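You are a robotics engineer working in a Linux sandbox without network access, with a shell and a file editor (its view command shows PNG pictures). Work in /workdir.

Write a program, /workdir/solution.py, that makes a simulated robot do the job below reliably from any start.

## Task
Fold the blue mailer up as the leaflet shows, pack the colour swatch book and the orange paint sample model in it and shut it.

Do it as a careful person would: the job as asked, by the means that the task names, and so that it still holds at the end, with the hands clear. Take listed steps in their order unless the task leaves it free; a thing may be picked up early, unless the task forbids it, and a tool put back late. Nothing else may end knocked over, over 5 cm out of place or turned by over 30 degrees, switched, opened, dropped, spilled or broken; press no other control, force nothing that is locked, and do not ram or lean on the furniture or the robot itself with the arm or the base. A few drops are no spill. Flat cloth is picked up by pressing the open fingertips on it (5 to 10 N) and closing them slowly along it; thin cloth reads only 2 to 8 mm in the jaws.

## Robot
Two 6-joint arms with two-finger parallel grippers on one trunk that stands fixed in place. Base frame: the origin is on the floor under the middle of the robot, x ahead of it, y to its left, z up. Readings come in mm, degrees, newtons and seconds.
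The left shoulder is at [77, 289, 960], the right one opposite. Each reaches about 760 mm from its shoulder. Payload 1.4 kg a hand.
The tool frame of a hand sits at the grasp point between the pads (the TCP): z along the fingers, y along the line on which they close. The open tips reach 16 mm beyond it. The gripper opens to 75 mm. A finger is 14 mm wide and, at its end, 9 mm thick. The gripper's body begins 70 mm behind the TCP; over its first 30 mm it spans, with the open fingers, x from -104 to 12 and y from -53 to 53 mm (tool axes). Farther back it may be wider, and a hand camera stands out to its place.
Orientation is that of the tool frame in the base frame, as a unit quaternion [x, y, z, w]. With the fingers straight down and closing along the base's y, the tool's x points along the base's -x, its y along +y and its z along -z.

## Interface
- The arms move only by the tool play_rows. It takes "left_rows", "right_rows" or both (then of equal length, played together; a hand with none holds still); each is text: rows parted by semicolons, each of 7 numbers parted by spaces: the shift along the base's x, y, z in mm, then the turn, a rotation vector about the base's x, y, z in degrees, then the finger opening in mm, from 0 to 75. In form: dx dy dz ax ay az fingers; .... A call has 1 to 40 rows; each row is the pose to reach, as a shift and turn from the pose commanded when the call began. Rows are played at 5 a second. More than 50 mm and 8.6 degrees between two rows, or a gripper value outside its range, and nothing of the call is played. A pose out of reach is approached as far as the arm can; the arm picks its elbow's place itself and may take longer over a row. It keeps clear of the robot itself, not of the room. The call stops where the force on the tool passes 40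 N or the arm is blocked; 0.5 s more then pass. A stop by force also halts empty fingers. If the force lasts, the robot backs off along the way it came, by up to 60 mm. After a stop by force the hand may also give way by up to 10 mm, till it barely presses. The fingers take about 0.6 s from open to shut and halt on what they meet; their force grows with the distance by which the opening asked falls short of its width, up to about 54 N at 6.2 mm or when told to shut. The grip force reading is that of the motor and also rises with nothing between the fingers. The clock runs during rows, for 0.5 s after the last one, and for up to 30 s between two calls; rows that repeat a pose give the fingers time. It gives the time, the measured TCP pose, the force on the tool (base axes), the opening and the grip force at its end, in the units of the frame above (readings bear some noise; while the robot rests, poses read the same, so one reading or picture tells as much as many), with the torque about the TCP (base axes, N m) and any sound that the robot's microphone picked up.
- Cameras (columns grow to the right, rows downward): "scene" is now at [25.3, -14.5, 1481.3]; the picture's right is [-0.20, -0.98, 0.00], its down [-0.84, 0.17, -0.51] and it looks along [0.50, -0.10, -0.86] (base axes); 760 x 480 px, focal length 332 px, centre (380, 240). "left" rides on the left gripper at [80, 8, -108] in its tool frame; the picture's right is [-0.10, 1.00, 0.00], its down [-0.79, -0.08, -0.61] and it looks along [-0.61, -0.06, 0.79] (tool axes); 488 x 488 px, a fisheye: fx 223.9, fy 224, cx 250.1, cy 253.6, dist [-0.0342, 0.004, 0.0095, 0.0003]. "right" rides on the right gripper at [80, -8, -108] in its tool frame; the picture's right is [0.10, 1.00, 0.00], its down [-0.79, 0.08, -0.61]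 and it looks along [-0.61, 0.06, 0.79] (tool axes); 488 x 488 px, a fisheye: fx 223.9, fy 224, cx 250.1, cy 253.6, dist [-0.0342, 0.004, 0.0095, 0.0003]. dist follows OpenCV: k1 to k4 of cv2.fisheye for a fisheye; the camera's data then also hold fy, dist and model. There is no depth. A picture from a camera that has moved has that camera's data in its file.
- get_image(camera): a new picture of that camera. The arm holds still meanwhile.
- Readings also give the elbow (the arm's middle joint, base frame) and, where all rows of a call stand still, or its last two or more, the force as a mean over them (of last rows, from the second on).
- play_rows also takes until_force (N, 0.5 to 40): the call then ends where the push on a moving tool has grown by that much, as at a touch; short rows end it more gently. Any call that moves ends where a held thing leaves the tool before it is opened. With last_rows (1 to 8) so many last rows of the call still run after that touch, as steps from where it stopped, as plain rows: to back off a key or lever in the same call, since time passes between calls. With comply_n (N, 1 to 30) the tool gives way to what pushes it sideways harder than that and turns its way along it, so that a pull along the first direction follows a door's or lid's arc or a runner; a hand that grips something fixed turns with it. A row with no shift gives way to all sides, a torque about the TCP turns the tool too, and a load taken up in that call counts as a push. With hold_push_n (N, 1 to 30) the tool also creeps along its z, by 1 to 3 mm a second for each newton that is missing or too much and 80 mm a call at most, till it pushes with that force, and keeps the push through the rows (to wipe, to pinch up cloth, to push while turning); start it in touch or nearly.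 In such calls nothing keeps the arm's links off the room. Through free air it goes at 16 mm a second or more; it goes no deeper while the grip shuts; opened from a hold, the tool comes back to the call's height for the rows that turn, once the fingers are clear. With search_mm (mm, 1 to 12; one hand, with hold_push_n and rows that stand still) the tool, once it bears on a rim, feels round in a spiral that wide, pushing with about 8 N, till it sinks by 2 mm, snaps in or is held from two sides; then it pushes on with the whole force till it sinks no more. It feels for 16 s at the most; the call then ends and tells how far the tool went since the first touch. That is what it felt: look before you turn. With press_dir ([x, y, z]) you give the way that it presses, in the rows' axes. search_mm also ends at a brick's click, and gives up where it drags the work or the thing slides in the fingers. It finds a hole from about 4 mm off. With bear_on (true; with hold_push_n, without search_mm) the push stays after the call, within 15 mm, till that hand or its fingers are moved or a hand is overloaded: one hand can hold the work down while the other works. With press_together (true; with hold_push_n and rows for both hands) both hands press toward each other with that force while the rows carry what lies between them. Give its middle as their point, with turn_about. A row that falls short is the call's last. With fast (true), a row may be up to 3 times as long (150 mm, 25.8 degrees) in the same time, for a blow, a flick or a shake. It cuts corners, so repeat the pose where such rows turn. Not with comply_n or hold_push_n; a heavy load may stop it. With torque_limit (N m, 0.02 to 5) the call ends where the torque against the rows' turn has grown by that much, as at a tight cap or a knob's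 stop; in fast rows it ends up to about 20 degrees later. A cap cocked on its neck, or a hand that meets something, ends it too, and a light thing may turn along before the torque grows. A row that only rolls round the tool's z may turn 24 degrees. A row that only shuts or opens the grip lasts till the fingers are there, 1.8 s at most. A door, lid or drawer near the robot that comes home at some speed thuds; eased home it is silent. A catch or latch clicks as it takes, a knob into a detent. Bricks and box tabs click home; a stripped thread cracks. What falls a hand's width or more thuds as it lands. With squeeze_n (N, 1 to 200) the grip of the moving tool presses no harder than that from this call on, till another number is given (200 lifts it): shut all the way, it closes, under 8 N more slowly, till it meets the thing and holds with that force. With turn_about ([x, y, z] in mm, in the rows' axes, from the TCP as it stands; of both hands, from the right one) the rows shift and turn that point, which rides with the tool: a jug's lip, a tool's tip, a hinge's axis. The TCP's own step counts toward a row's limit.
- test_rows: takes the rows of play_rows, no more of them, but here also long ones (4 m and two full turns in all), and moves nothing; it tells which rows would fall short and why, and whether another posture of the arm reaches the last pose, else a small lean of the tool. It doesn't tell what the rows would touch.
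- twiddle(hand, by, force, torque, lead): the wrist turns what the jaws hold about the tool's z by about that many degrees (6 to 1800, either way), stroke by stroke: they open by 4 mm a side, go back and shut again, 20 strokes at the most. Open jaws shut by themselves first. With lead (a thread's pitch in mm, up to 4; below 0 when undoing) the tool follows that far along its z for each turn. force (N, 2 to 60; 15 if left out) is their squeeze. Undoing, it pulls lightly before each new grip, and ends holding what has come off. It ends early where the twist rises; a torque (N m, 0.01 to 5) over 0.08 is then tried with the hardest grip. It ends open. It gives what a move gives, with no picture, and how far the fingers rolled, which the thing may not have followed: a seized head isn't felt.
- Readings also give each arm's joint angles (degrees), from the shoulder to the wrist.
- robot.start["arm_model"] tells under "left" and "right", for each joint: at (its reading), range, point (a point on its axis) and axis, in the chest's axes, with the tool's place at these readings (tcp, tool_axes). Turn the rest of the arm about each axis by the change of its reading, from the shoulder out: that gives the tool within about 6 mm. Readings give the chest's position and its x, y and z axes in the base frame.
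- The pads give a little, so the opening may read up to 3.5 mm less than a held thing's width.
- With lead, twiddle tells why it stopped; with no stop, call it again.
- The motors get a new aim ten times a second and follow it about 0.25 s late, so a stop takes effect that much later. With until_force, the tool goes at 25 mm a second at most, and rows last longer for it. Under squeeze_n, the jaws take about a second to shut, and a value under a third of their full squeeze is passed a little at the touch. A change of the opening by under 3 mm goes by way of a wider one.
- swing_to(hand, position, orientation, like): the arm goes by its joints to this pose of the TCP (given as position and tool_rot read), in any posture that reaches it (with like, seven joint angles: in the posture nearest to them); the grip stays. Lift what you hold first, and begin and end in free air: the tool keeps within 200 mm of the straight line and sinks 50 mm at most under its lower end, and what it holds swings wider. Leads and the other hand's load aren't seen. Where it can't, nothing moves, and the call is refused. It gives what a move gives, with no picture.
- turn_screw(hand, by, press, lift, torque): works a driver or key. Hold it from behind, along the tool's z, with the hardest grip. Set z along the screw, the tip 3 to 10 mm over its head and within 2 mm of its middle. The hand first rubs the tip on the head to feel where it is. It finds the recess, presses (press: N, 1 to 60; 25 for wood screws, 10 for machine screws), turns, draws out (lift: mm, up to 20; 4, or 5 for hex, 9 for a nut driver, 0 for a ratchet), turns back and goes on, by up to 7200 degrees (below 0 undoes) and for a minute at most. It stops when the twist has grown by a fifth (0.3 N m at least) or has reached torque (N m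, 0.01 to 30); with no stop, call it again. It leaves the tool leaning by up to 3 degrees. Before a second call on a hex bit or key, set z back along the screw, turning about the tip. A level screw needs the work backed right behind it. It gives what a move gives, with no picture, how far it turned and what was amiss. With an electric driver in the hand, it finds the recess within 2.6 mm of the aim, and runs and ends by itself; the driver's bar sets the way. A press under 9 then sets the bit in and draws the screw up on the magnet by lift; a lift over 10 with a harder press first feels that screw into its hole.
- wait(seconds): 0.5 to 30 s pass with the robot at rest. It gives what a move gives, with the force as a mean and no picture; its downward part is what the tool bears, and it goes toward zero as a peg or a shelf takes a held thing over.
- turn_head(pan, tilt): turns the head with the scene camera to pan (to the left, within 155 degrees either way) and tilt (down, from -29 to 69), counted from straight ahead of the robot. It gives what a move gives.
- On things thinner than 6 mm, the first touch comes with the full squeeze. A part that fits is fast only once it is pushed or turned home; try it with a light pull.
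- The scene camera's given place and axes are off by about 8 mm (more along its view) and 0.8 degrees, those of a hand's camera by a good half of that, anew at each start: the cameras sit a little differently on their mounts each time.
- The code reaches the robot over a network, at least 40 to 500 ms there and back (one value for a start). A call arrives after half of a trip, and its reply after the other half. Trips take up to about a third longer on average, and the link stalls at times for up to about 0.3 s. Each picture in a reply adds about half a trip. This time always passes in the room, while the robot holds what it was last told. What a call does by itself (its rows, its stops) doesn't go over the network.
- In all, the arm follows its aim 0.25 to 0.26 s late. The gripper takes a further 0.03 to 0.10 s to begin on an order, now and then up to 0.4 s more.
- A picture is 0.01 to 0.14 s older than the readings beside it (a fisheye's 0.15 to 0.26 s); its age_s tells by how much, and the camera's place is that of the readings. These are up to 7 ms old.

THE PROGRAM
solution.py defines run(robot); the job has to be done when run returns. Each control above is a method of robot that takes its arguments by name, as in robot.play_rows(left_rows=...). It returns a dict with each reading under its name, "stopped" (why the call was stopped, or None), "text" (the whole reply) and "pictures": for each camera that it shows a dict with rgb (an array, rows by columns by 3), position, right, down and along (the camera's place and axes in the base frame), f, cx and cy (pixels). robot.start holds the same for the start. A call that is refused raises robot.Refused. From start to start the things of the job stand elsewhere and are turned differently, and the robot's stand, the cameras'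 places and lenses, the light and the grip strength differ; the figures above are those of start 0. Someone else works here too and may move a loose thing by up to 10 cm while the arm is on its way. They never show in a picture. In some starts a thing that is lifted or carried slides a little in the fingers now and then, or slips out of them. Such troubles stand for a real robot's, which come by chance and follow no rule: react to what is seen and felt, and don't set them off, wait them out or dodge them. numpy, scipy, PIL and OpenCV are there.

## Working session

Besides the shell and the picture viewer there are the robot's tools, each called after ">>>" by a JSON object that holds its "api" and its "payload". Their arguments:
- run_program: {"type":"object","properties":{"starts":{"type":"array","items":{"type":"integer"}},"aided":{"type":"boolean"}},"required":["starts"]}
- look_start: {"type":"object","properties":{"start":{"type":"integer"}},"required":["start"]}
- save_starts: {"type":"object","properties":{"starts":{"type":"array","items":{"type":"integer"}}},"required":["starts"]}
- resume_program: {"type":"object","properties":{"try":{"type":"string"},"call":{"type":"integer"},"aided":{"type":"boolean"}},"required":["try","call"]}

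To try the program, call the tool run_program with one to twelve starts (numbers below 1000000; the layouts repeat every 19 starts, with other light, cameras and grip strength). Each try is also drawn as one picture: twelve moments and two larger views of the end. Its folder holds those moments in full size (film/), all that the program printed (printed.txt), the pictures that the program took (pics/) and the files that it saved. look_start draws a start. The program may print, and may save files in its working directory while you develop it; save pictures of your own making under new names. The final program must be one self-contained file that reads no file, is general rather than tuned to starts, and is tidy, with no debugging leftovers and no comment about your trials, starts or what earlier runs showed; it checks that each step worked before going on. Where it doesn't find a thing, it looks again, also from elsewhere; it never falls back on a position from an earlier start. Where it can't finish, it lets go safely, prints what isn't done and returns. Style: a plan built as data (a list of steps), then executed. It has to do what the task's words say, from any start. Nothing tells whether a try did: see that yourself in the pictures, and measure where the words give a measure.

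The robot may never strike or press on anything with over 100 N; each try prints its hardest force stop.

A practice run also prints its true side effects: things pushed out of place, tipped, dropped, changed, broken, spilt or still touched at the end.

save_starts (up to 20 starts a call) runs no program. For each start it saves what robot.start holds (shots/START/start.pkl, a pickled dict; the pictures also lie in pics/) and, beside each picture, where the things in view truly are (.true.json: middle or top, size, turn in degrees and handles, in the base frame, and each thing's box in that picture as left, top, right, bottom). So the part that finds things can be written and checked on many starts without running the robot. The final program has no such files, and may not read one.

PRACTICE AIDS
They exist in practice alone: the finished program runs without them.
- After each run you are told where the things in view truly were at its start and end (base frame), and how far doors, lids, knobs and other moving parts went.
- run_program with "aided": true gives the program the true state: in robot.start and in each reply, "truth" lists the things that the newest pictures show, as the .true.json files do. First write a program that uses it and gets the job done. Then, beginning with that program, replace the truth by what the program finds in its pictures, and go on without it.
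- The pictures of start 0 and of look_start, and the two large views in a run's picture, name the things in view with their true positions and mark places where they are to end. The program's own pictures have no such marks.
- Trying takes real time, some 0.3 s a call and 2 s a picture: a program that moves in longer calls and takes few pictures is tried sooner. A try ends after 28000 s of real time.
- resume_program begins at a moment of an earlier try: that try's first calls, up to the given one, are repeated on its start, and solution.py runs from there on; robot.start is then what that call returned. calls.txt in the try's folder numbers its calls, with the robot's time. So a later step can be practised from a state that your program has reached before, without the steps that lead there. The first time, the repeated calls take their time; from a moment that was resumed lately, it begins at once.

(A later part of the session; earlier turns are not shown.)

View /workdir/v/m.png

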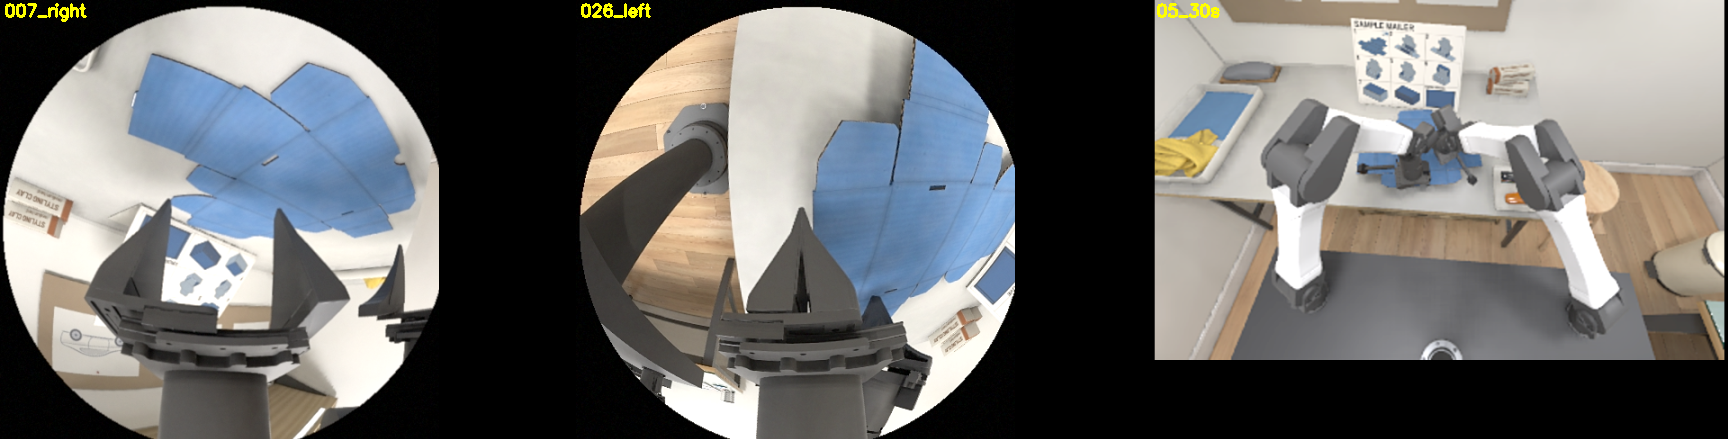

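```bash
cd /workdir && ls && cat lib.py && cat xp.py
```

```text
__pycache__
dry.py
dump.py
fing.py
flat.py
lib.py
mont.py
pics
runs
shots
solution.py
start0
v
xp.py
"""development helpers"""
import numpy as np, cv2, pickle, json
from scipy.spatial.transform import Rotation as Rot
np.set_printoptions(precision=1,suppress=True,linewidth=200)
A=np.array
DOWN=A([[-1.,0,0],[0,1,0],[0,0,-1]])
def rot(axis,deg):
    axis=A(axis,float); return Rot.from_rotvec(axis/np.linalg.norm(axis)*np.radians(deg)).as_matrix()
def Rz(d): return rot([0,0,1],d)
def Rx(d): return rot([1,0,0],d)
def Ry(d): return rot([0,1,0],d)
def rv(R): return np.degrees(Rot.from_matrix(R).as_rotvec())
def unit(v): v=A(v,float); return v/np.linalg.norm(v)
SIDE={'left':1,'right':-1}
LIM=A([[-148,173],[-88,118],[2,175],[-88,88],[2,178],[-118,118]],float)
WR=A([-44,0,-166.3])
def fk(h,q,links=False):
    s=SIDE[h]; az=-s*q[0]; B=Rz(az); o=A([60,300.*s,960])
    d=lambda a:B@A([np.sin(np.radians(a)),0,np.cos(np.radians(a))])
    sh=o+B@A([20,0,0]); el=sh+264*d(q[1]); w4=el+252.24*d(q[1]+q[2]-13.77); p=q[1]+q[2]+q[3]; W=w4+74*d(p)
    R=B@Ry(p-180)@Rx(s*(q[4]-90))@Rz(s*q[5])@DOWN
    t=W-R@WR
    return (t,R,[sh,el,w4,W]) if links else (t,R)
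def ik(h,t,R):
    s=SIDE[h]; W=A(t)+R@WR; v=W-A([60,300.*s,960]); az=np.degrees(np.arctan2(v[1],v[0]))
    M=Rz(-az)@R@DOWN
    a,b,c=Rot.from_matrix(M).as_euler('YXZ',degrees=True)
    p=a+180
    r=np.hypot(v[0],v[1])-20-74*np.sin(np.radians(p)); z=v[2]-74*np.cos(np.radians(p))
    D=np.hypot(r,z); cs=(D*D-264**2-252.24**2)/(2*264*252.24)
    if cs>1: return None
    e=np.arccos(cs); q2=np.degrees(np.arctan2(r,z)-np.arctan2(252.24*np.sin(e),264+252.24*np.cos(e))); q3=np.degrees(e)+13.77
    return A([-s*az,q2,q3,p-q2-q3,s*b+90,s*c])
def margin(h,t,R):
    q=ik(h,t,R)
    if q is None: return -99
    return min(np.min(np.minimum(q-LIM[:,0],LIM[:,1]-q)),q[2]-30)
def project(p,P):
    P=np.atleast_2d(P)-p['position']; x=P@p['right'];y=P@p['down'];z=P@p['along']
    if p.get('model')=='fisheye':
        r=np.hypot(x,y)+1e-9; th=np.arctan2(r,z); k=p['dist']; t2=th*th
        d=th*(1+t2*(k[0]+t2*(k[1]+t2*(k[2]+t2*k[3]))))/r
        return np.c_[p['cx']+p['f']*d*x,p['cy']+p['fy']*d*y]
    return np.c_[p['cx']+p['f']*x/z,p['cy']+p['f']*y/z]
def rays(p,uv):
    uv=np.atleast_2d(uv).astype(float); x=(uv[:,0]-p['cx'])/p['f']; y=(uv[:,1]-p['cy'])/p.get('fy',p['f'])
    if p.get('model')=='fisheye':
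        d=np.hypot(x,y)+1e-9; th=d.copy(); k=p['dist']
        for _ in range(8):
            t2=th*th; th=d/(1+t2*(k[0]+t2*(k[1]+t2*(k[2]+t2*k[3]))))
        v=np.c_[np.sin(th)*x/d,np.sin(th)*y/d,np.cos(th)]
    else: v=np.c_[x,y,np.ones_like(x)]; v/=np.linalg.norm(v,axis=1)[:,None]
    return v@A([p['right'],p['down'],p['along']])
def onplane(p,uv,z):
    d=rays(p,uv); return p['position']+d*((z-p['position'][2])/d[:,2])[:,None]
def loadpic(path):
    p=json.load(open(path.replace('.png','.json')))
    for k in ['position','right','down','along','dist']:
        if k in p: p[k]=A(p[k],float)
    p['rgb']=cv2.imread(path)[:,:,::-1].copy(); return p
def jq(r,h): q=r[h+'_joint angles']; return A([q[0],q[1],q[3],q[4],q[5],q[6]])
class Bot:
    def __init__(s,robot,state=None):
        s.robot=robot; s.r=robot.start; s.truth={}; s.log=[]
        s.cmd={h:[A(s.r[h+'_position'],float),Rot.from_quat(s.r[h+'_tool_rot']).as_matrix(),float(np.clip(s.r[h+'_opening'],0,75))] for h in SIDE} if h_in(s.r) else None
        s.n=0; s.note(s.r)
    def note(s,r):
        for t in r.get('truth') or []: s.truth[t['name'].replace('blue mailer ','')]=t
        if h_in(r): s.r=r
    def call(s,name,**k):
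        r=getattr(s.robot,name)(**k); s.n+=1; s.note(r); s.log.append((name,k,{a:b for a,b in r.items()},{h:[np.copy(x) for x in c] for h,c in s.cmd.items()})); return r
    def save(s): pickle.dump(s.log,open('log.pkl','wb'))
    def pos(s,h): return A(s.r[h+'_position'],float)
    def R(s,h): return Rot.from_quat(s.r[h+'_tool_rot']).as_matrix()
    def F(s,h): return A(s.r.get(h+'_mean force',s.r[h+'_force']),float)
    def swing(s,h,p,R):
        q=ik(h,p,R); k={}
        if q is not None: k['like']=[float(x) for x in np.insert(q,2,0)]
        r=s.call('swing_to',hand=h,position=[float(x) for x in p],orientation=[float(x) for x in Rot.from_matrix(R).as_quat()],**k); s.cmd[h][:2]=[A(p,float),R]; return r
    def expand(s,h,pts,mm,deg):
        out=[]; p0,R0,g0=s.cmd[h]
        for w in pts:
            p,R,g=(list(w)+[None,None])[:3]
            p=p0 if p is None else A(p,float); R=R0 if R is None else R; g=g0 if g is None else g
            v=rv(R@R0.T); n=max(1,int(np.ceil(max(np.linalg.norm(p-p0)/mm,np.linalg.norm(v)/deg)-1e-6)))
            for i in range(1,n+1):
                f=i/n; out.append((p0+(p-p0)*f,Rot.from_rotvec(np.radians(v*f)).as_matrix()@R0,g0+(g-g0)*f))
            p0,R0,g0=p,R,g
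        return out
    def move(s,mm=40,deg=8,**k):
        rows={h:s.expand(h,k.pop(h),mm,deg) for h in SIDE if h in k}
        n=max(len(v) for v in rows.values())
        for v in rows.values(): v+= [v[-1]]*(n-len(v))
        for i in range(0,n,40):
            kk={}
            for h,v in rows.items():
                p0,R0,_=s.cmd[h]
                kk[h+'_rows']=';'.join(' '.join('%.2f'%x for x in [*(p-p0),*rv(R@R0.T),g]) for p,R,g in v[i:i+40])
                s.cmd[h]=list(v[i:i+40][-1])
            r=s.call('play_rows',**kk,**k)
            if r['stopped'] or any('out of reach' in a for a in r):
                print('   stopped:',r['stopped'])
                for h in rows: s.cmd[h][:2]=[s.pos(h),s.R(h)]
                break
        ex={a:b for a,b in r.items() if not any(a.startswith(x) for x in ['left_','right_','chest','head','t','pictures','stopped','left joints','right joints','stops so far'])}
        if ex: print('   extra',ex)
        return r
    def pic(s,c): return s.call('get_image',camera=c)['pictures'][c]
    def show(s,h,tag=''):
        print('%3d t%.0f'%(s.n,s.r['t']),tag,h,'pos',s.pos(h),'err',s.pos(h)-s.cmd[h][0],rv(s.R(h)@s.cmd[h][1].T),'F',s.F(h),'op',s.r[h+'_opening'])
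    def frame(s):
        m=s.truth['blue mailer']; return A([*m['centre'][:2],740.]),Rz(m['yaw'])
    def angles(s):
        ab=lambda n:''.join(w[0] for w in n.split()).upper()
        return ' '.join('%s=%.0f'%(ab(n),t['now']) for n,t in sorted(s.truth.items()) if 'now' in t and abs(t['now'])>.6)
def h_in(r): return 'left_position' in r
def jac(h,q,off=(0,0,0)):
    p0,R0=fk(h,q); p0=p0+R0@A(off,float); J=np.zeros((6,6))
    for i in range(6):
        d=np.zeros(6); d[i]=.01; p,R=fk(h,q+d); p=p+R@A(off,float)
        J[:3,i]=(p-p0)/1000/np.radians(.01); J[3:,i]=rv(R@R0.T)/.01
    return J
"""experiment helpers on top of lib: poses in the blank's frame, corrected by joint offsets"""
from fing import *
def tool(z,y):
    z=unit(z); y=unit(A(y,float)-z*(z@A(y,float))); return np.c_[np.cross(y,z),y,z]
KP=A([80,80,80,10,10,10.])
class X(Bot):
    def __init__(s,robot):
        super().__init__(robot); s.dq={h:np.zeros(6) for h in SIDE}; s.dz={h:0 for h in SIDE}; s.mnt={}
    def upd(s): s.c,s.B=s.frame()
    def calib(s,h):
        p=s.pic(h); s.upd(); x,n,rms,d=fit(p,s.c,s.B); q=moved(p,x)
        if h not in s.mnt:
            m=mount(p,h,s.r[h+'_opening']); s.mnt[h]=moved(NOM[h],m[0]); print('mount',h,m[0]*[1,1,1,57,57,57],m[1],'%.2f'%m[2])
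        m=s.mnt[h]; ax=lambda p:np.c_[p['right'],p['down'],p['along']]
        Rt=ax(q)@ax(m).T; tt=q['position']-Rt@m['position']
        t,R=s.pos(h),s.R(h); s.dq[h]=ik(h,tt,Rt)-ik(h,t,R)
        print('calib',h,n,'%.2f'%rms,tt-t,s.dq[h])
    def W(s,h,tip,R,g=None,F=(0,0,0),off=(0,0,16)):
        """blank-frame tip pose (+ force to exert) -> commanded pose"""
        R=s.B@R; p=s.c+s.B@A(tip,float)-R@A(off,float)+[0,0,s.dz[h]]; q=ik(h,p,R)
        if q is None or margin(h,p,R)<0: s.bad(h,tip,q)
        if q is None: return p,R,g
        return (*fk(h,q-s.dq[h]+np.degrees(jac(h,q,off)[:3].T@(s.B@A(F,float))/KP)),g)
    def touch(s,h,tip,R,g,F=2,off=(0,0,16)):
        tip=A(tip,float)
        s.go(h,[(tip+[0,0,12],R,g,(0,0,0),off)],mm=20)
        s.go(h,[(tip+[0,0,-2],R,g,(0,0,-F),off),(tip+[0,0,-2],R,g,(0,0,-F),off)],mm=6)
        z=s.tip(h,off)[2]-tip[2]; s.dz[h]+=z; print('%3d'%s.n,'touch',h,'%.1f'%z,s.tip(h,off),'F',s.B.T@s.F(h),'q',jq(s.r,h))
    def tip(s,h,off=(0,0,16)):
        p,R=fk(h,ik(h,s.pos(h),s.R(h))+s.dq[h]); return s.B.T@(p+R@A(off,float)-s.c-[0,0,s.dz[h]])
    def go(s,h,pts,tag=None,**k):
        r=s.move(**{h:[s.W(h,*w) for w in pts]},**k)
        if tag is not None: print('%3d'%s.n,tag,h,'tip',s.tip(h),'want',A(pts[-1][0],float),'F',s.B.T@s.F(h),'op',s.r[h+'_opening'],'|',s.angles())
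        return r
    def look(s,*cams,tag=''):
        for c in cams: s.pic(c)
        m=s.truth['blue mailer']; print('%3d'%s.n,tag,'box',m['centre'],m['yaw'],m['tilt'],'|',s.angles())
    def bad(s,*a):
        if getattr(s.robot,'dry',False) is not True: s.save(); raise SystemExit('reach %s'%(a,))
    def radial(s,h,tip,tilt,roll=0):
        v=s.c+s.B@A(tip,float)-[60,300*SIDE[h],0]
        return s.B.T@Rz(np.degrees(np.arctan2(v[1],v[0])))@Ry(-tilt)@Rz(roll)@DOWN
```

```bash
cd /workdir && cat flat.py fing.py dry.py mont.py dump.py solution.py
```

```text
from lib import *
from scipy.ndimage import map_coordinates, gaussian_filter
from scipy.optimize import least_squares
# right half of the outline, from the front middle to the tip of the flap
HALF=A([(10,-112),(85,-112),(105,-109),(131,-96),(131,-58),(127,-54),(95,-54),(95,-52),(149,-52),(150,-48.5),(213.5,-45.5),(213.5,-11),(213.5,11),(213.5,45.5),(150,48.5),(149,52),(95,52),(95,54),(127,54),(131,58),(131,96),(105,109),(85,112),(85,114.5),(97,120),(113,135),(128,160),(128,189),(77,208),(72,213),(72,252),(67,264),(55,269),(0,269)],float)
SKIP={5,6,7,11,15,16,17,22,8,14,28}
def segs(H):
    S=[(H[i],H[i+1]) for i in range(len(H)-1) if i not in SKIP]
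    return S+[(b*[-1,1],a*[-1,1]) for a,b in S]
def samples(H,step=4):
    P=[];N=[];I=[]
    for k,(a,b) in enumerate(segs(H)):
        L=np.linalg.norm(b-a); n=max(1,int(L/step)); d=(b-a)/L
        for f in (np.arange(n)+.5)/n:
            if L>20 and min(f,1-f)*L<3: continue
            P.append(a+(b-a)*f); N.append([d[1],-d[0]]); I.append(k)
    return A(P),A(N),A(I)
def chan(p):
    im=p['rgb'].astype(np.float32); return im
def moved(p,x):
    R=Rot.from_rotvec(x[3:6]).as_matrix(); q=dict(p); q['position']=p['position']+x[:3]
    for k in ['right','down','along']: q[k]=R@p[k]
    return q
def edges(p,P,N,reach):
    im=p['rgb'].astype(np.float32); u=project(p,P); v=project(p,P+N*.5)-u
    T=project(p,P+np.cross(N,[0,0,1])*.5)-u; n=np.c_[T[:,1],-T[:,0]]; n/=np.linalg.norm(n,axis=1)[:,None]; n*=np.sign(np.sum(n*v,1))[:,None]
    s=np.arange(-reach-3,reach+3.01,.5); G=u[:,None]+s[None,:,None]*n[:,None]
    C=np.stack([map_coordinates(im[:,:,c],[G[...,1],G[...,0]],order=1) for c in range(3)],-1)
    bl=(C[...,2]-C[...,0]); blue=bl/(C.sum(-1)+30)>.1; grey=(bl/(C.sum(-1)+30)<.04)&(C.sum(-1)>200)
    g=bl[:,4:-8]+bl[:,5:-7]-bl[:,7:-5]-bl[:,8:-4]; ok=blue[:,0:-12]&grey[:,12:]
    g=np.where(ok,g,0); k=g.argmax(1); i=np.arange(len(P)); good=(g[i,k]>15)&(k>0)&(k<g.shape[1]-1)
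    k=np.clip(k,1,g.shape[1]-2); a,b,c=g[i,k-1],g[i,k],g[i,k+1]; d=s[6:-6][k]+.5*np.clip(.5*(a-c)/(a-2*b+c-1e-6),-.5,.5)
    return u+n*d[:,None],n,good
def fit(p,c,B,H=HALF,x=None):
    P,N,I=samples(H); P=np.c_[P,0*P[:,0]]@B.T+[c[0],c[1],742.5]; N=np.c_[N,0*N[:,0]]@B.T
    x=np.zeros(6) if x is None else x
    for reach in [30,20,12,6,3,2]:
        e,n,g=edges(moved(p,x),P,N,reach)
        f=lambda x:np.r_[np.sum((project(moved(p,x),P[g])-e[g])*n[g],1),x[:3]/30,x[3:]/.1]
        x=least_squares(f,x,loss='soft_l1',f_scale=max(.5,reach/8),x_scale=[1,1,1,.003,.003,.003]).x
    return x,g.sum(),np.sqrt(np.median(f(x)**2))*1.48,(e,n,g,I,P,N)
from flat import *
NOM={}
for h,s in SIDE.items():
    al=unit([-.61,-.06*s,.79]); ri=unit([-.1*s,1,0]); ri=unit(ri-al*(al@ri))
    NOM[h]=dict(position=A([80,8.*s,-108]),right=ri,down=np.cross(al,ri),along=al)
# x0, tip thickness, knee (y,z), shoulder (y,z), corner (y,z), inner edge: x at the tip, x at z=-40
SH=A([6.9,2.52,7.28,-11.16,20.2,-42.3,0,0,-6.6,-44.9])
def fpoints(sh,g):
    P=[];T=[]
    for s in (1,-1):
        y=lambda d:s*(g/2+d)
        pl=[A([sh[0],y(sh[1]),16]),A([sh[0],y(sh[2]),sh[3]]),A([sh[0],y(sh[4]),sh[5]]),A([sh[0],y(sh[6]),sh[7]])]
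        sg=[(pl[0],pl[1],10,s),(pl[1],pl[2],12,s),(A([sh[9],y(0),-40]),A([sh[8],y(0),16]),14,s),(A([sh[8],y(0),16]),A([sh[0],y(0),16]),3,s),(A([sh[0],y(0),16]),pl[0],1,s)]
        for a,b,n,o in sg:
            for f in (np.arange(n)+.7)/(n+.4): P.append(a+(b-a)*f); T.append(unit(b-a)*o)
    return A(P),A(T)
def fedges(p,P,T,reach):
    im=np.log(p['rgb'].astype(np.float32).sum(2)+25); u=project(p,P); t=project(p,P+T*.3)-u
    n=np.c_[t[:,1],-t[:,0]]; n/=np.linalg.norm(n,axis=1)[:,None]
    s=np.arange(-reach-2,reach+2.01,.5); G=u[:,None]+s[None,:,None]*n[:,None]
    C=np.exp(map_coordinates(im,[G[...,1],G[...,0]],order=1)); dark=np.median(np.exp(map_coordinates(im,(u-n*3).T[::-1],order=1)))
    g=(C[:,6:-2]+C[:,5:-3]-C[:,3:-5]-C[:,2:-6]); g=np.where((C[:,:-8]<dark*1.7)&(C[:,8:]>C[:,:-8]*1.35),g,0)
    k=g.argmax(1); i=np.arange(len(P)); good=(g[i,k]>dark*.4)&(k>0)&(k<g.shape[1]-1)
    k=np.clip(k,1,g.shape[1]-2); a,b,c=g[i,k-1],g[i,k],g[i,k+1]; d=s[4:-4][k]+.5*np.clip(.5*(a-c)/(a-2*b+c-1e-6),-.5,.5)
    return u+n*d[:,None],n,good
def mount(p,h,g,sh=SH,x=None):
    p={**p,**NOM[h]}; P,T=fpoints(sh,g); x=np.zeros(6) if x is None else x
    for reach in [16,10,5,3,2]:
        e,n,ok=fedges(moved(p,x),P,T,reach)
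        f=lambda x:np.r_[np.sum((project(moved(p,x),P[ok])-e[ok])*n[ok],1)/.5,x[:3]/4,x[3:]/.008]
        x=least_squares(f,x,loss='soft_l1',f_scale=max(1,reach/4),x_scale=[1,1,1,.003,.003,.003]).x
    return x,ok.sum(),np.median(abs(f(x)))*.74,(p,e,n,ok)
"""offline kinematic dry run: python3 dry.py START"""
import sys,io,contextlib; from lib import *
import xp, solution
st=int(sys.argv[1]); S=pickle.load(open(f'shots/{st%19}/start.pkl','rb'))
T={}
for c in ['scene','left','right']:
    for t in json.load(open(f'shots/{st%19}/pics/000_{c}.true.json'))['things']: T[t['name']]=t
class Fake:
    dry=True
    def __init__(s):
        s.start=dict(S,truth=list(T.values())); s.r=dict(s.start); s.n=0
    def set(s,h,p,R,g=None):
        q=ik(h,p,R); m=margin(h,p,R)
        if m<3 or q[2]>158: print('call',s.n,h,'margin %.0f'%m,p,q,file=sys.stderr)
        s.r[h+'_position']=list(p); s.r[h+'_tool_rot']=Rot.from_matrix(R).as_quat()
        if g is not None: s.r[h+'_opening']=g
    def play_rows(s,**k):
        s.n+=1; n=0
        for h in SIDE:
            if h+'_rows' in k:
                p,R=A(s.r[h+'_position']),Rot.from_quat(s.r[h+'_tool_rot']).as_matrix()
                for row in k[h+'_rows'].split(';'):
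                    v=A(row.split(),float); s.set(h,p+v[:3],Rot.from_rotvec(np.radians(v[3:6])).as_matrix()@R,v[6])
                n=k[h+'_rows'].count(';')+1
        s.r['t']+=n*.2+.7; return dict(s.r)
    def swing_to(s,hand,position,orientation,like=None): s.n+=1; s.set(hand,A(position),Rot.from_quat(orientation).as_matrix()); return dict(s.r)
    def __getattr__(s,n):
        def f(**k): s.n+=1; return dict(s.r)
        return f
xp.X.calib=lambda s,h,**k:s.pic(h); Bot.save=lambda s:None
f=Fake()
with contextlib.redirect_stdout(io.StringIO()): solution.run(f)
print('dry ok',f.n,'calls',round(f.r['t']),'s')
import sys,glob,cv2,numpy as np,os
# usage: mont.py run cols scale pattern...
run=sorted(glob.glob('/workdir/runs/*'))[-1] if sys.argv[1]=='-' else glob.glob('/workdir/runs/'+sys.argv[1]+'*')[0]
cols=int(sys.argv[2]); sc=float(sys.argv[3]); fs=[]
crop=os.environ.get('CROP')
for p in sys.argv[4:]: fs+=sorted(glob.glob(run+'/'+(p if '/' in p else 'pics/'+p)+'.png'))
ims=[]
for f in fs:
    im=cv2.imread(f); im=(255*np.clip(im/np.percentile(im,97),0,1)**.75).astype(np.uint8)
    if crop and im.shape[1]!=488: a=list(map(int,crop.split(','))); im=im[a[1]:a[3],a[0]:a[2]]; im=cv2.resize(im,None,fx=488/im.shape[0],fy=488/im.shape[0],interpolation=cv2.INTER_CUBIC)
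    im=cv2.resize(im,None,fx=sc,fy=sc,interpolation=cv2.INTER_CUBIC if sc>1 else cv2.INTER_AREA); cv2.putText(im,os.path.basename(f)[:-4],(4,16),0,.55,(0,255,255),2); ims.append(im)
H=max(i.shape[0] for i in ims);W=max(i.shape[1] for i in ims); rows=-(-len(ims)//cols)
o=np.zeros((rows*H,cols*W,3),np.uint8)
for k,i in enumerate(ims): o[k//cols*H:k//cols*H+i.shape[0],k%cols*W:k%cols*W+i.shape[1]]=i
cv2.imwrite('/workdir/v/m.png',o); print(run,len(fs),o.shape)
import sys,glob
from lib import *
run=sorted(glob.glob('/workdir/runs/*'))[-1] if sys.argv[1]=='-' else glob.glob('/workdir/runs/'+sys.argv[1]+'*')[0]
log=pickle.load(open(run+'/log.pkl','rb')); h=sys.argv[2]
for i in range(int(sys.argv[3]),int(sys.argv[4])+1):
    name,k,r,cmd=log[i-1]
    if h+'_position' in r: print(i,name,r['t'],A(r[h+'_position']),'err',A(r[h+'_position'])-cmd[h][0],'F',A(r[h+'_force']),'T',r[h+'_torque'],'q',jq(r,h),'dq',jq(r,h)-ik(h,*cmd[h][:2]))
import sys; sys.path.insert(0,'/workdir')
from xp import *
def run(robot):
    b=X(robot); b.upd(); L,R='left','right'
    b.call('turn_head',pan=5,tilt=60)
    H=b.radial(R,[58,22,0],35)
    side=lambda t:tool([0,np.sin(np.radians(t)),-np.cos(np.radians(t))],[0,1,0])
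    b.move(right=[([330,-300,930],DOWN,75)])
    b.go(L,[([-65,-120,60],side(5),75)]); b.calib(L)
    b.go(R,[([120,0,70],H,75)]); b.calib(R)
    b.touch(R,[58,22,2.5],H,0)
    b.go(R,[([58,22,2.5],H,0,(0,0,-12))],tag='hold')
    S=side(5); x=-65
    b.touch(L,[x,-122,0],S,0)
    b.go(L,[([x,-100,-1.5],S,0)],mm=3,tag='push')
    for y,z in [(-100,6),(-99,14),(-96,22),(-90,30),(-82,38),(-72,44),(-62,46),(-50,46)]: b.go(L,[([x,y,z],S,0)],mm=3,tag='arc')
    b.look(L)
    for y,z,t in [(-50,46,5),(-36,44,5),(-24,38,5),(-12,26,0)]:
        b.go(L,[([x,y,z],side(t),0)],mm=6,tag='over')
        b.go(L,[([x,-70,45],S,0),([x,-115,45],S,0)],mm=10,tag='back'); b.look(L)
    b.call('wait',seconds=15); b.look('scene')
    b.save()
```

View /workdir/start0/pics/000_scene.png

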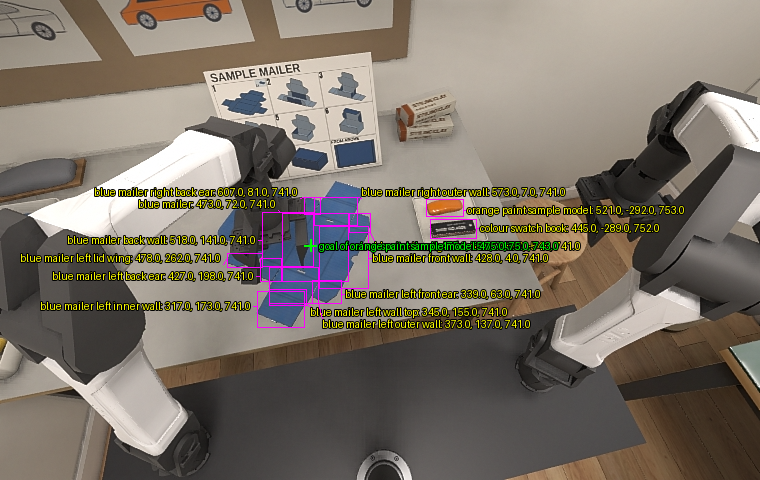

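```bash
cd /workdir && ls -la v runs runs/* | head -150; cat shots/5/pics/000_scene.true.json | head -c 5000
```

```text
runs:
total 48
drwxr-xr-x 12 agent agent 4096 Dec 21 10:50 .
drwxr-xr-x  8 agent agent 4096 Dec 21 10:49 ..
drwxr-xr-x  4 agent agent 4096 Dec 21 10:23 002_start16
drwxr-xr-x  4 agent agent 4096 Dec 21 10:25 003_start16
drwxr-xr-x  4 agent agent 4096 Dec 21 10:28 004_start16
drwxr-xr-x  4 agent agent 4096 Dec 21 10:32 005_start5
drwxr-xr-x  4 agent agent 4096 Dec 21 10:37 006_start5
drwxr-xr-x  4 agent agent 4096 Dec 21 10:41 007_start6
drwxr-xr-x  4 agent agent 4096 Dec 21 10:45 008_start6
drwxr-xr-x  4 agent agent 4096 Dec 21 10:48 009_start6
drwxr-xr-x  4 agent agent 4096 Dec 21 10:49 010_start6
drwxr-xr-x  4 agent agent 4096 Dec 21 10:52 011_start6

runs/002_start16:
total 1032
drwxr-xr-x  4 agent agent    4096 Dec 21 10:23 .
drwxr-xr-x 12 agent agent    4096 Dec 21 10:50 ..
-rw-r--r--  1 agent agent     121 Jan  1  1970 calls.txt
drwxr-xr-x  2 agent agent    4096 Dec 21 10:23 film
-rw-r--r--  1 agent agent 1017594 Jan  1  1970 film.png
drwxr-xr-x  2 agent agent    4096 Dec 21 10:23 pics
-rw-r--r--  1 agent agent   11423 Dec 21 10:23 printed.txt
-rw-r--r--  1 agent agent    1350 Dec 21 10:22 solution.py

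runs/003_start16:
total 12912
drwxr-xr-x  4 agent agent     4096 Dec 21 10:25 .
drwxr-xr-x 12 agent agent     4096 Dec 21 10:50 ..
-rw-r--r--  1 agent agent      580 Jan  1  1970 calls.txt
drwxr-xr-x  2 agent agent     4096 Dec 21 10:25 film
-rw-r--r--  1 agent agent  1183314 Jan  1  1970 film.png
-rw-r--r--  1 agent agent 12006973 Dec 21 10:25 log.pkl
drwxr-xr-x  2 agent agent     4096 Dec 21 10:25 pics
-rw-r--r--  1 agent agent     1390 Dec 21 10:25 printed.txt
-rw-r--r--  1 agent agent     1103 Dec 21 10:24 solution.py

runs/004_start16:
total 5244
drwxr-xr-x  4 agent agent    4096 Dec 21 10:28 .
drwxr-xr-x 12 agent agent    4096 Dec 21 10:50 ..
-rw-r--r--  1 agent agent     644 Jan  1  1970 calls.txt
drwxr-xr-x  2 agent agent    4096 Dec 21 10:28 film
-rw-r--r--  1 agent agent 1199736 Jan  1  1970 film.png
-rw-r--r--  1 agent agent 4138064 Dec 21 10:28 log.pkl
drwxr-xr-x  2 agent agent    4096 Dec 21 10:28 pics
-rw-r--r--  1 agent agent    3560 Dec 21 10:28 printed.txt
-rw-r--r--  1 agent agent    1211 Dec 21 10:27 solution.py

runs/005_start5:
total 14208
drwxr-xr-x  4 agent agent     4096 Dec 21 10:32 .
drwxr-xr-x 12 agent agent     4096 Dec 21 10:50 ..
-rw-r--r--  1 agent agent      901 Jan  1  1970 calls.txt
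drwxr-xr-x  2 agent agent     4096 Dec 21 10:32 film
-rw-r--r--  1 agent agent  1419577 Jan  1  1970 film.png
-rw-r--r--  1 agent agent 13097988 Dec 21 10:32 log.pkl
drwxr-xr-x  2 agent agent     4096 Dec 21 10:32 pics
-rw-r--r--  1 agent agent     3383 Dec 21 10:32 printed.txt
-rw-r--r--  1 agent agent     1317 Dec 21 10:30 solution.py

runs/006_start5:
total 14200
drwxr-xr-x  4 agent agent     4096 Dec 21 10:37 .
drwxr-xr-x 12 agent agent     4096 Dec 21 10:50 ..
-rw-r--r--  1 agent agent      901 Jan  1  1970 calls.txt
drwxr-xr-x  2 agent agent     4096 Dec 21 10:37 film
-rw-r--r--  1 agent agent  1406011 Jan  1  1970 film.png
-rw-r--r--  1 agent agent 13099102 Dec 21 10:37 log.pkl
drwxr-xr-x  2 agent agent     4096 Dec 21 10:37 pics
-rw-r--r--  1 agent agent     3920 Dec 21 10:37 printed.txt
-rw-r--r--  1 agent agent     1322 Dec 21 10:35 solution.py

runs/007_start6:
total 11892
drwxr-xr-x  4 agent agent     4096 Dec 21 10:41 .
drwxr-xr-x 12 agent agent     4096 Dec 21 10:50 ..
-rw-r--r--  1 agent agent      821 Jan  1  1970 calls.txt
drwxr-xr-x  2 agent agent     4096 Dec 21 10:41 film
-rw-r--r--  1 agent agent  1199783 Jan  1  1970 film.png
-rw-r--r--  1 agent agent 10941842 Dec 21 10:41 log.pkl
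drwxr-xr-x  2 agent agent     4096 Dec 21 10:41 pics
-rw-r--r--  1 agent agent     7282 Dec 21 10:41 printed.txt
-rw-r--r--  1 agent agent     1085 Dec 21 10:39 solution.py

runs/008_start6:
total 12012
drwxr-xr-x  4 agent agent     4096 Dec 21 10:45 .
drwxr-xr-x 12 agent agent     4096 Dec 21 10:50 ..
-rw-r--r--  1 agent agent      821 Jan  1  1970 calls.txt
drwxr-xr-x  2 agent agent     4096 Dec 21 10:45 film
-rw-r--r--  1 agent agent  1334177 Jan  1  1970 film.png
-rw-r--r--  1 agent agent 10934539 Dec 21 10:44 log.pkl
drwxr-xr-x  2 agent agent     4096 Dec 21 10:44 pics
-rw-r--r--  1 agent agent     2157 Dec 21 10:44 printed.txt
-rw-r--r--  1 agent agent     1084 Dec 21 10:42 solution.py

runs/009_start6:
total 5780
drwxr-xr-x  4 agent agent    4096 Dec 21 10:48 .
drwxr-xr-x 12 agent agent    4096 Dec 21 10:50 ..
-rw-r--r--  1 agent agent     886 Jan  1  1970 calls.txt
drwxr-xr-x  2 agent agent    4096 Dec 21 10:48 film
-rw-r--r--  1 agent agent 1351771 Jan  1  1970 film.png
-rw-r--r--  1 agent agent 4531813 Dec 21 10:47 log.pkl
drwxr-xr-x  2 agent agent    4096 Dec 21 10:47 pics
-rw-r--r--  1 agent agent    3141 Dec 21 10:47 printed.txt
-rw-r--r--  1 agent agent    1360 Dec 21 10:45 solution.py

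runs/010_start6:
total 1700
drwxr-xr-x  4 agent agent   4096 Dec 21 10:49 .
drwxr-xr-x 12 agent agent   4096 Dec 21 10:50 ..
-rw-r--r--  1 agent agent     72 Jan  1  1970 calls.txt
drwxr-xr-x  2 agent agent   4096 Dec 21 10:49 film
-rw-r--r--  1 agent agent 971623 Jan  1  1970 film.png
-rw-r--r--  1 agent agent 735282 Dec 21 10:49 log.pkl
drwxr-xr-x  2 agent agent   4096 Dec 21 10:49 pics
-rw-r--r--  1 agent agent    156 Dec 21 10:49 printed.txt
-rw-r--r--  1 agent agent    999 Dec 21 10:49 solution.py

runs/011_start6:
total 7456
drwxr-xr-x  4 agent agent    4096 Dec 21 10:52 .
drwxr-xr-x 12 agent agent    4096 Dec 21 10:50 ..
-rw-r--r--  1 agent agent     680 Jan  1  1970 calls.txt
drwxr-xr-x  2 agent agent    4096 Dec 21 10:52 film
-rw-r--r--  1 agent agent 1317007 Jan  1  1970 film.png
-rw-r--r--  1 agent agent 6285546 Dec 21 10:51 log.pkl
drwxr-xr-x  2 agent agent    4096 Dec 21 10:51 pics
-rw-r--r--  1 agent agent    3377 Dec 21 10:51 printed.txt
-rw-r--r--  1 agent agent     998 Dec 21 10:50 solution.py

v:
total 12368
drwxr-xr-x 2 agent agent    4096 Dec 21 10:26 .
drwxr-xr-x 8 agent agent    4096 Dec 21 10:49 ..
-rw-r--r-- 1 agent agent 2175950 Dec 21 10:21 leaf.png
-rw-r--r-- 1 agent agent  754044 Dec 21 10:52 m.png
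-rw-r--r-- 1 agent agent 3082018 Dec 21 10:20 m0.png
-rw-r--r-- 1 agent agent 3098181 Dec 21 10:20 m1.png
-rw-r--r-- 1 agent agent 2993546 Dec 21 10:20 m2.png
-rw-r--r-- 1 agent agent  536785 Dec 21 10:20 m3.png
{"time_s": 0.0, "things": [{"name": "blue mailer", "centre": [428.0, 197.0, 741.0], "size": [176.0, 103.0, 3.0], "yaw": -106.0, "tilt": 0, "foot_top_z": [740.0, 743.0], "box": [199, 254, 291, 303]}, {"name": "colour swatch book", "centre": [508.0, -290.0, 752.0], "size": [115.0, 36.0, 16.0], "yaw": -148.0, "tilt": 0, "foot_top_z": [744.0, 760.0], "box": [429, 186, 477, 226]}, {"name": "blue mailer inside", "top": [432.0, 196.0, 743.0], "size": [132.0, 76.0], "yaw": -106.0}, {"name": "orange paint sample model", "centre": [466.0, -227.0, 753.0], "size": [100.0, 42.0, 19.0], "yaw": -143.0, "tilt": 0, "foot_top_z": [744.0, 763.0], "box": [411, 211, 452, 243]}, {"name": "blue mailer front wall", "centre": [350.0, 219.0, 741.0], "moves": "turns", "axis": [0.28, 0.96, 0.0], "pivot": [379.0, 211.0, 741.0], "now": 0.0, "shut_open": [90.0, 0.0], "box": [191, 298, 281, 332]}, {"name": "blue mailer right front ear", "centre": [321.0, 116.0, 741.0], "handles": [[320.0, 98.0, 741.0]], "moves": "turns", "axis": [-0.96, 0.28, 0.0], "pivot": [325.0, 138.0, 741.0], "now": -0.0, "shut_open": [90.0, 0.0], "box": [275, 304, 302, 331]}, {"name": "blue mailer right outer wall", "centre": [395.0, 82.0, 741.0], "moves": "turns", "axis": [-0.96, 0.28, 0.0], "pivot": [404.0, 112.0, 741.0], "now": -0.0, "shut_open": [90.0, 0.0], "box": [282, 258, 319, 306]}, {"name": "blue mailer left front ear", "centre": [380.0, 322.0, 741.0], "handles": [[389.0, 338.0, 741.0]], "moves": "turns", "axis": [0.96, -0.28, 0.0], "pivot": [372.0, 301.0, 741.0], "now": -0.0, "shut_open": [90.0, 0.0], "box": [171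, 298, 200, 325]}, {"name": "blue mailer right wall top", "centre": [386.0, 50.0, 741.0], "moves": "turns", "axis": [-0.96, 0.28, 0.0], "pivot": [387.0, 53.0, 741.0], "now": -0.0, "shut_open": [90.0, 0.0], "box": [311, 262, 321, 304]}, {"name": "blue mailer back wall", "centre": [507.0, 174.0, 741.0], "moves": "turns", "axis": [-0.28, -0.96, 0.0], "pivot": [478.0, 183.0, 741.0], "now": -0.0, "shut_open": [90.0, 0.0], "box": [214, 231, 295, 259]}, {"name": "blue mailer left outer wall", "centre": [461.0, 311.0, 741.0], "moves": "turns", "axis": [0.96, -0.28, 0.0], "pivot": [453.0, 282.0, 741.0], "now": -0.0, "shut_open": [90.0, 0.0], "box": [170, 252, 213, 299]}, {"name": "blue mailer right inner wall", "centre": [377.0, 18.0, 741.0], "handles": [[371.0, -3.0, 741.0]], "moves": "turns", "axis": [-0.96, 0.28, 0.0], "pivot": [385.0, 47.0, 741.0], "now": -0.0, "shut_open": [90.0, 0.0], "box": [314, 262, 348, 304]}, {"name": "blue mailer right back ear", "centre": [476.0, 71.0, 741.0], "handles": [[468.0, 56.0, 741.0]], "moves": "turns", "axis": [-0.96, 0.28, 0.0], "pivot": [484.0, 92.0, 741.0], "now": 0.0, "shut_open": [90.0, 0.0], "box": [290, 236, 314, 259]}, {"name": "blue mailer left wall top", "centre": [470.0, 344.0, 741.0], "moves": "turns", "axis": [0.96, -0.28, 0.0], "pivot": [469.0, 340.0, 741.0], "now": -0.0, "shut_open": [90.0, 0.0]}, {"name": "blue mailer left back ear", "centre": [535.0, 278.0, 741.0], "handles": [[536.0, 295.0, 741.0]], "moves": "turns", "axis": [0.96, -0.28, 0.0], "pivot": [531.0, 256.0, 741.0], "now": 0.0, "shut_open": [90.0, 0.0], "box": [195, 232, 221, 254]}, {"name": "blue mailer left inner wall", "centre": [480.0, 375.0, 741.0], "handles": [[486.0, 397.0, 741.0]], "moves": "turns", "axis": [0.96, -0.28, 0.0], "pivot": [471.0, 347.0, 741.0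], "now": -0.0, "shut_open": [90.0, 0.0], "box": [141, 260, 176, 293]}]}
```

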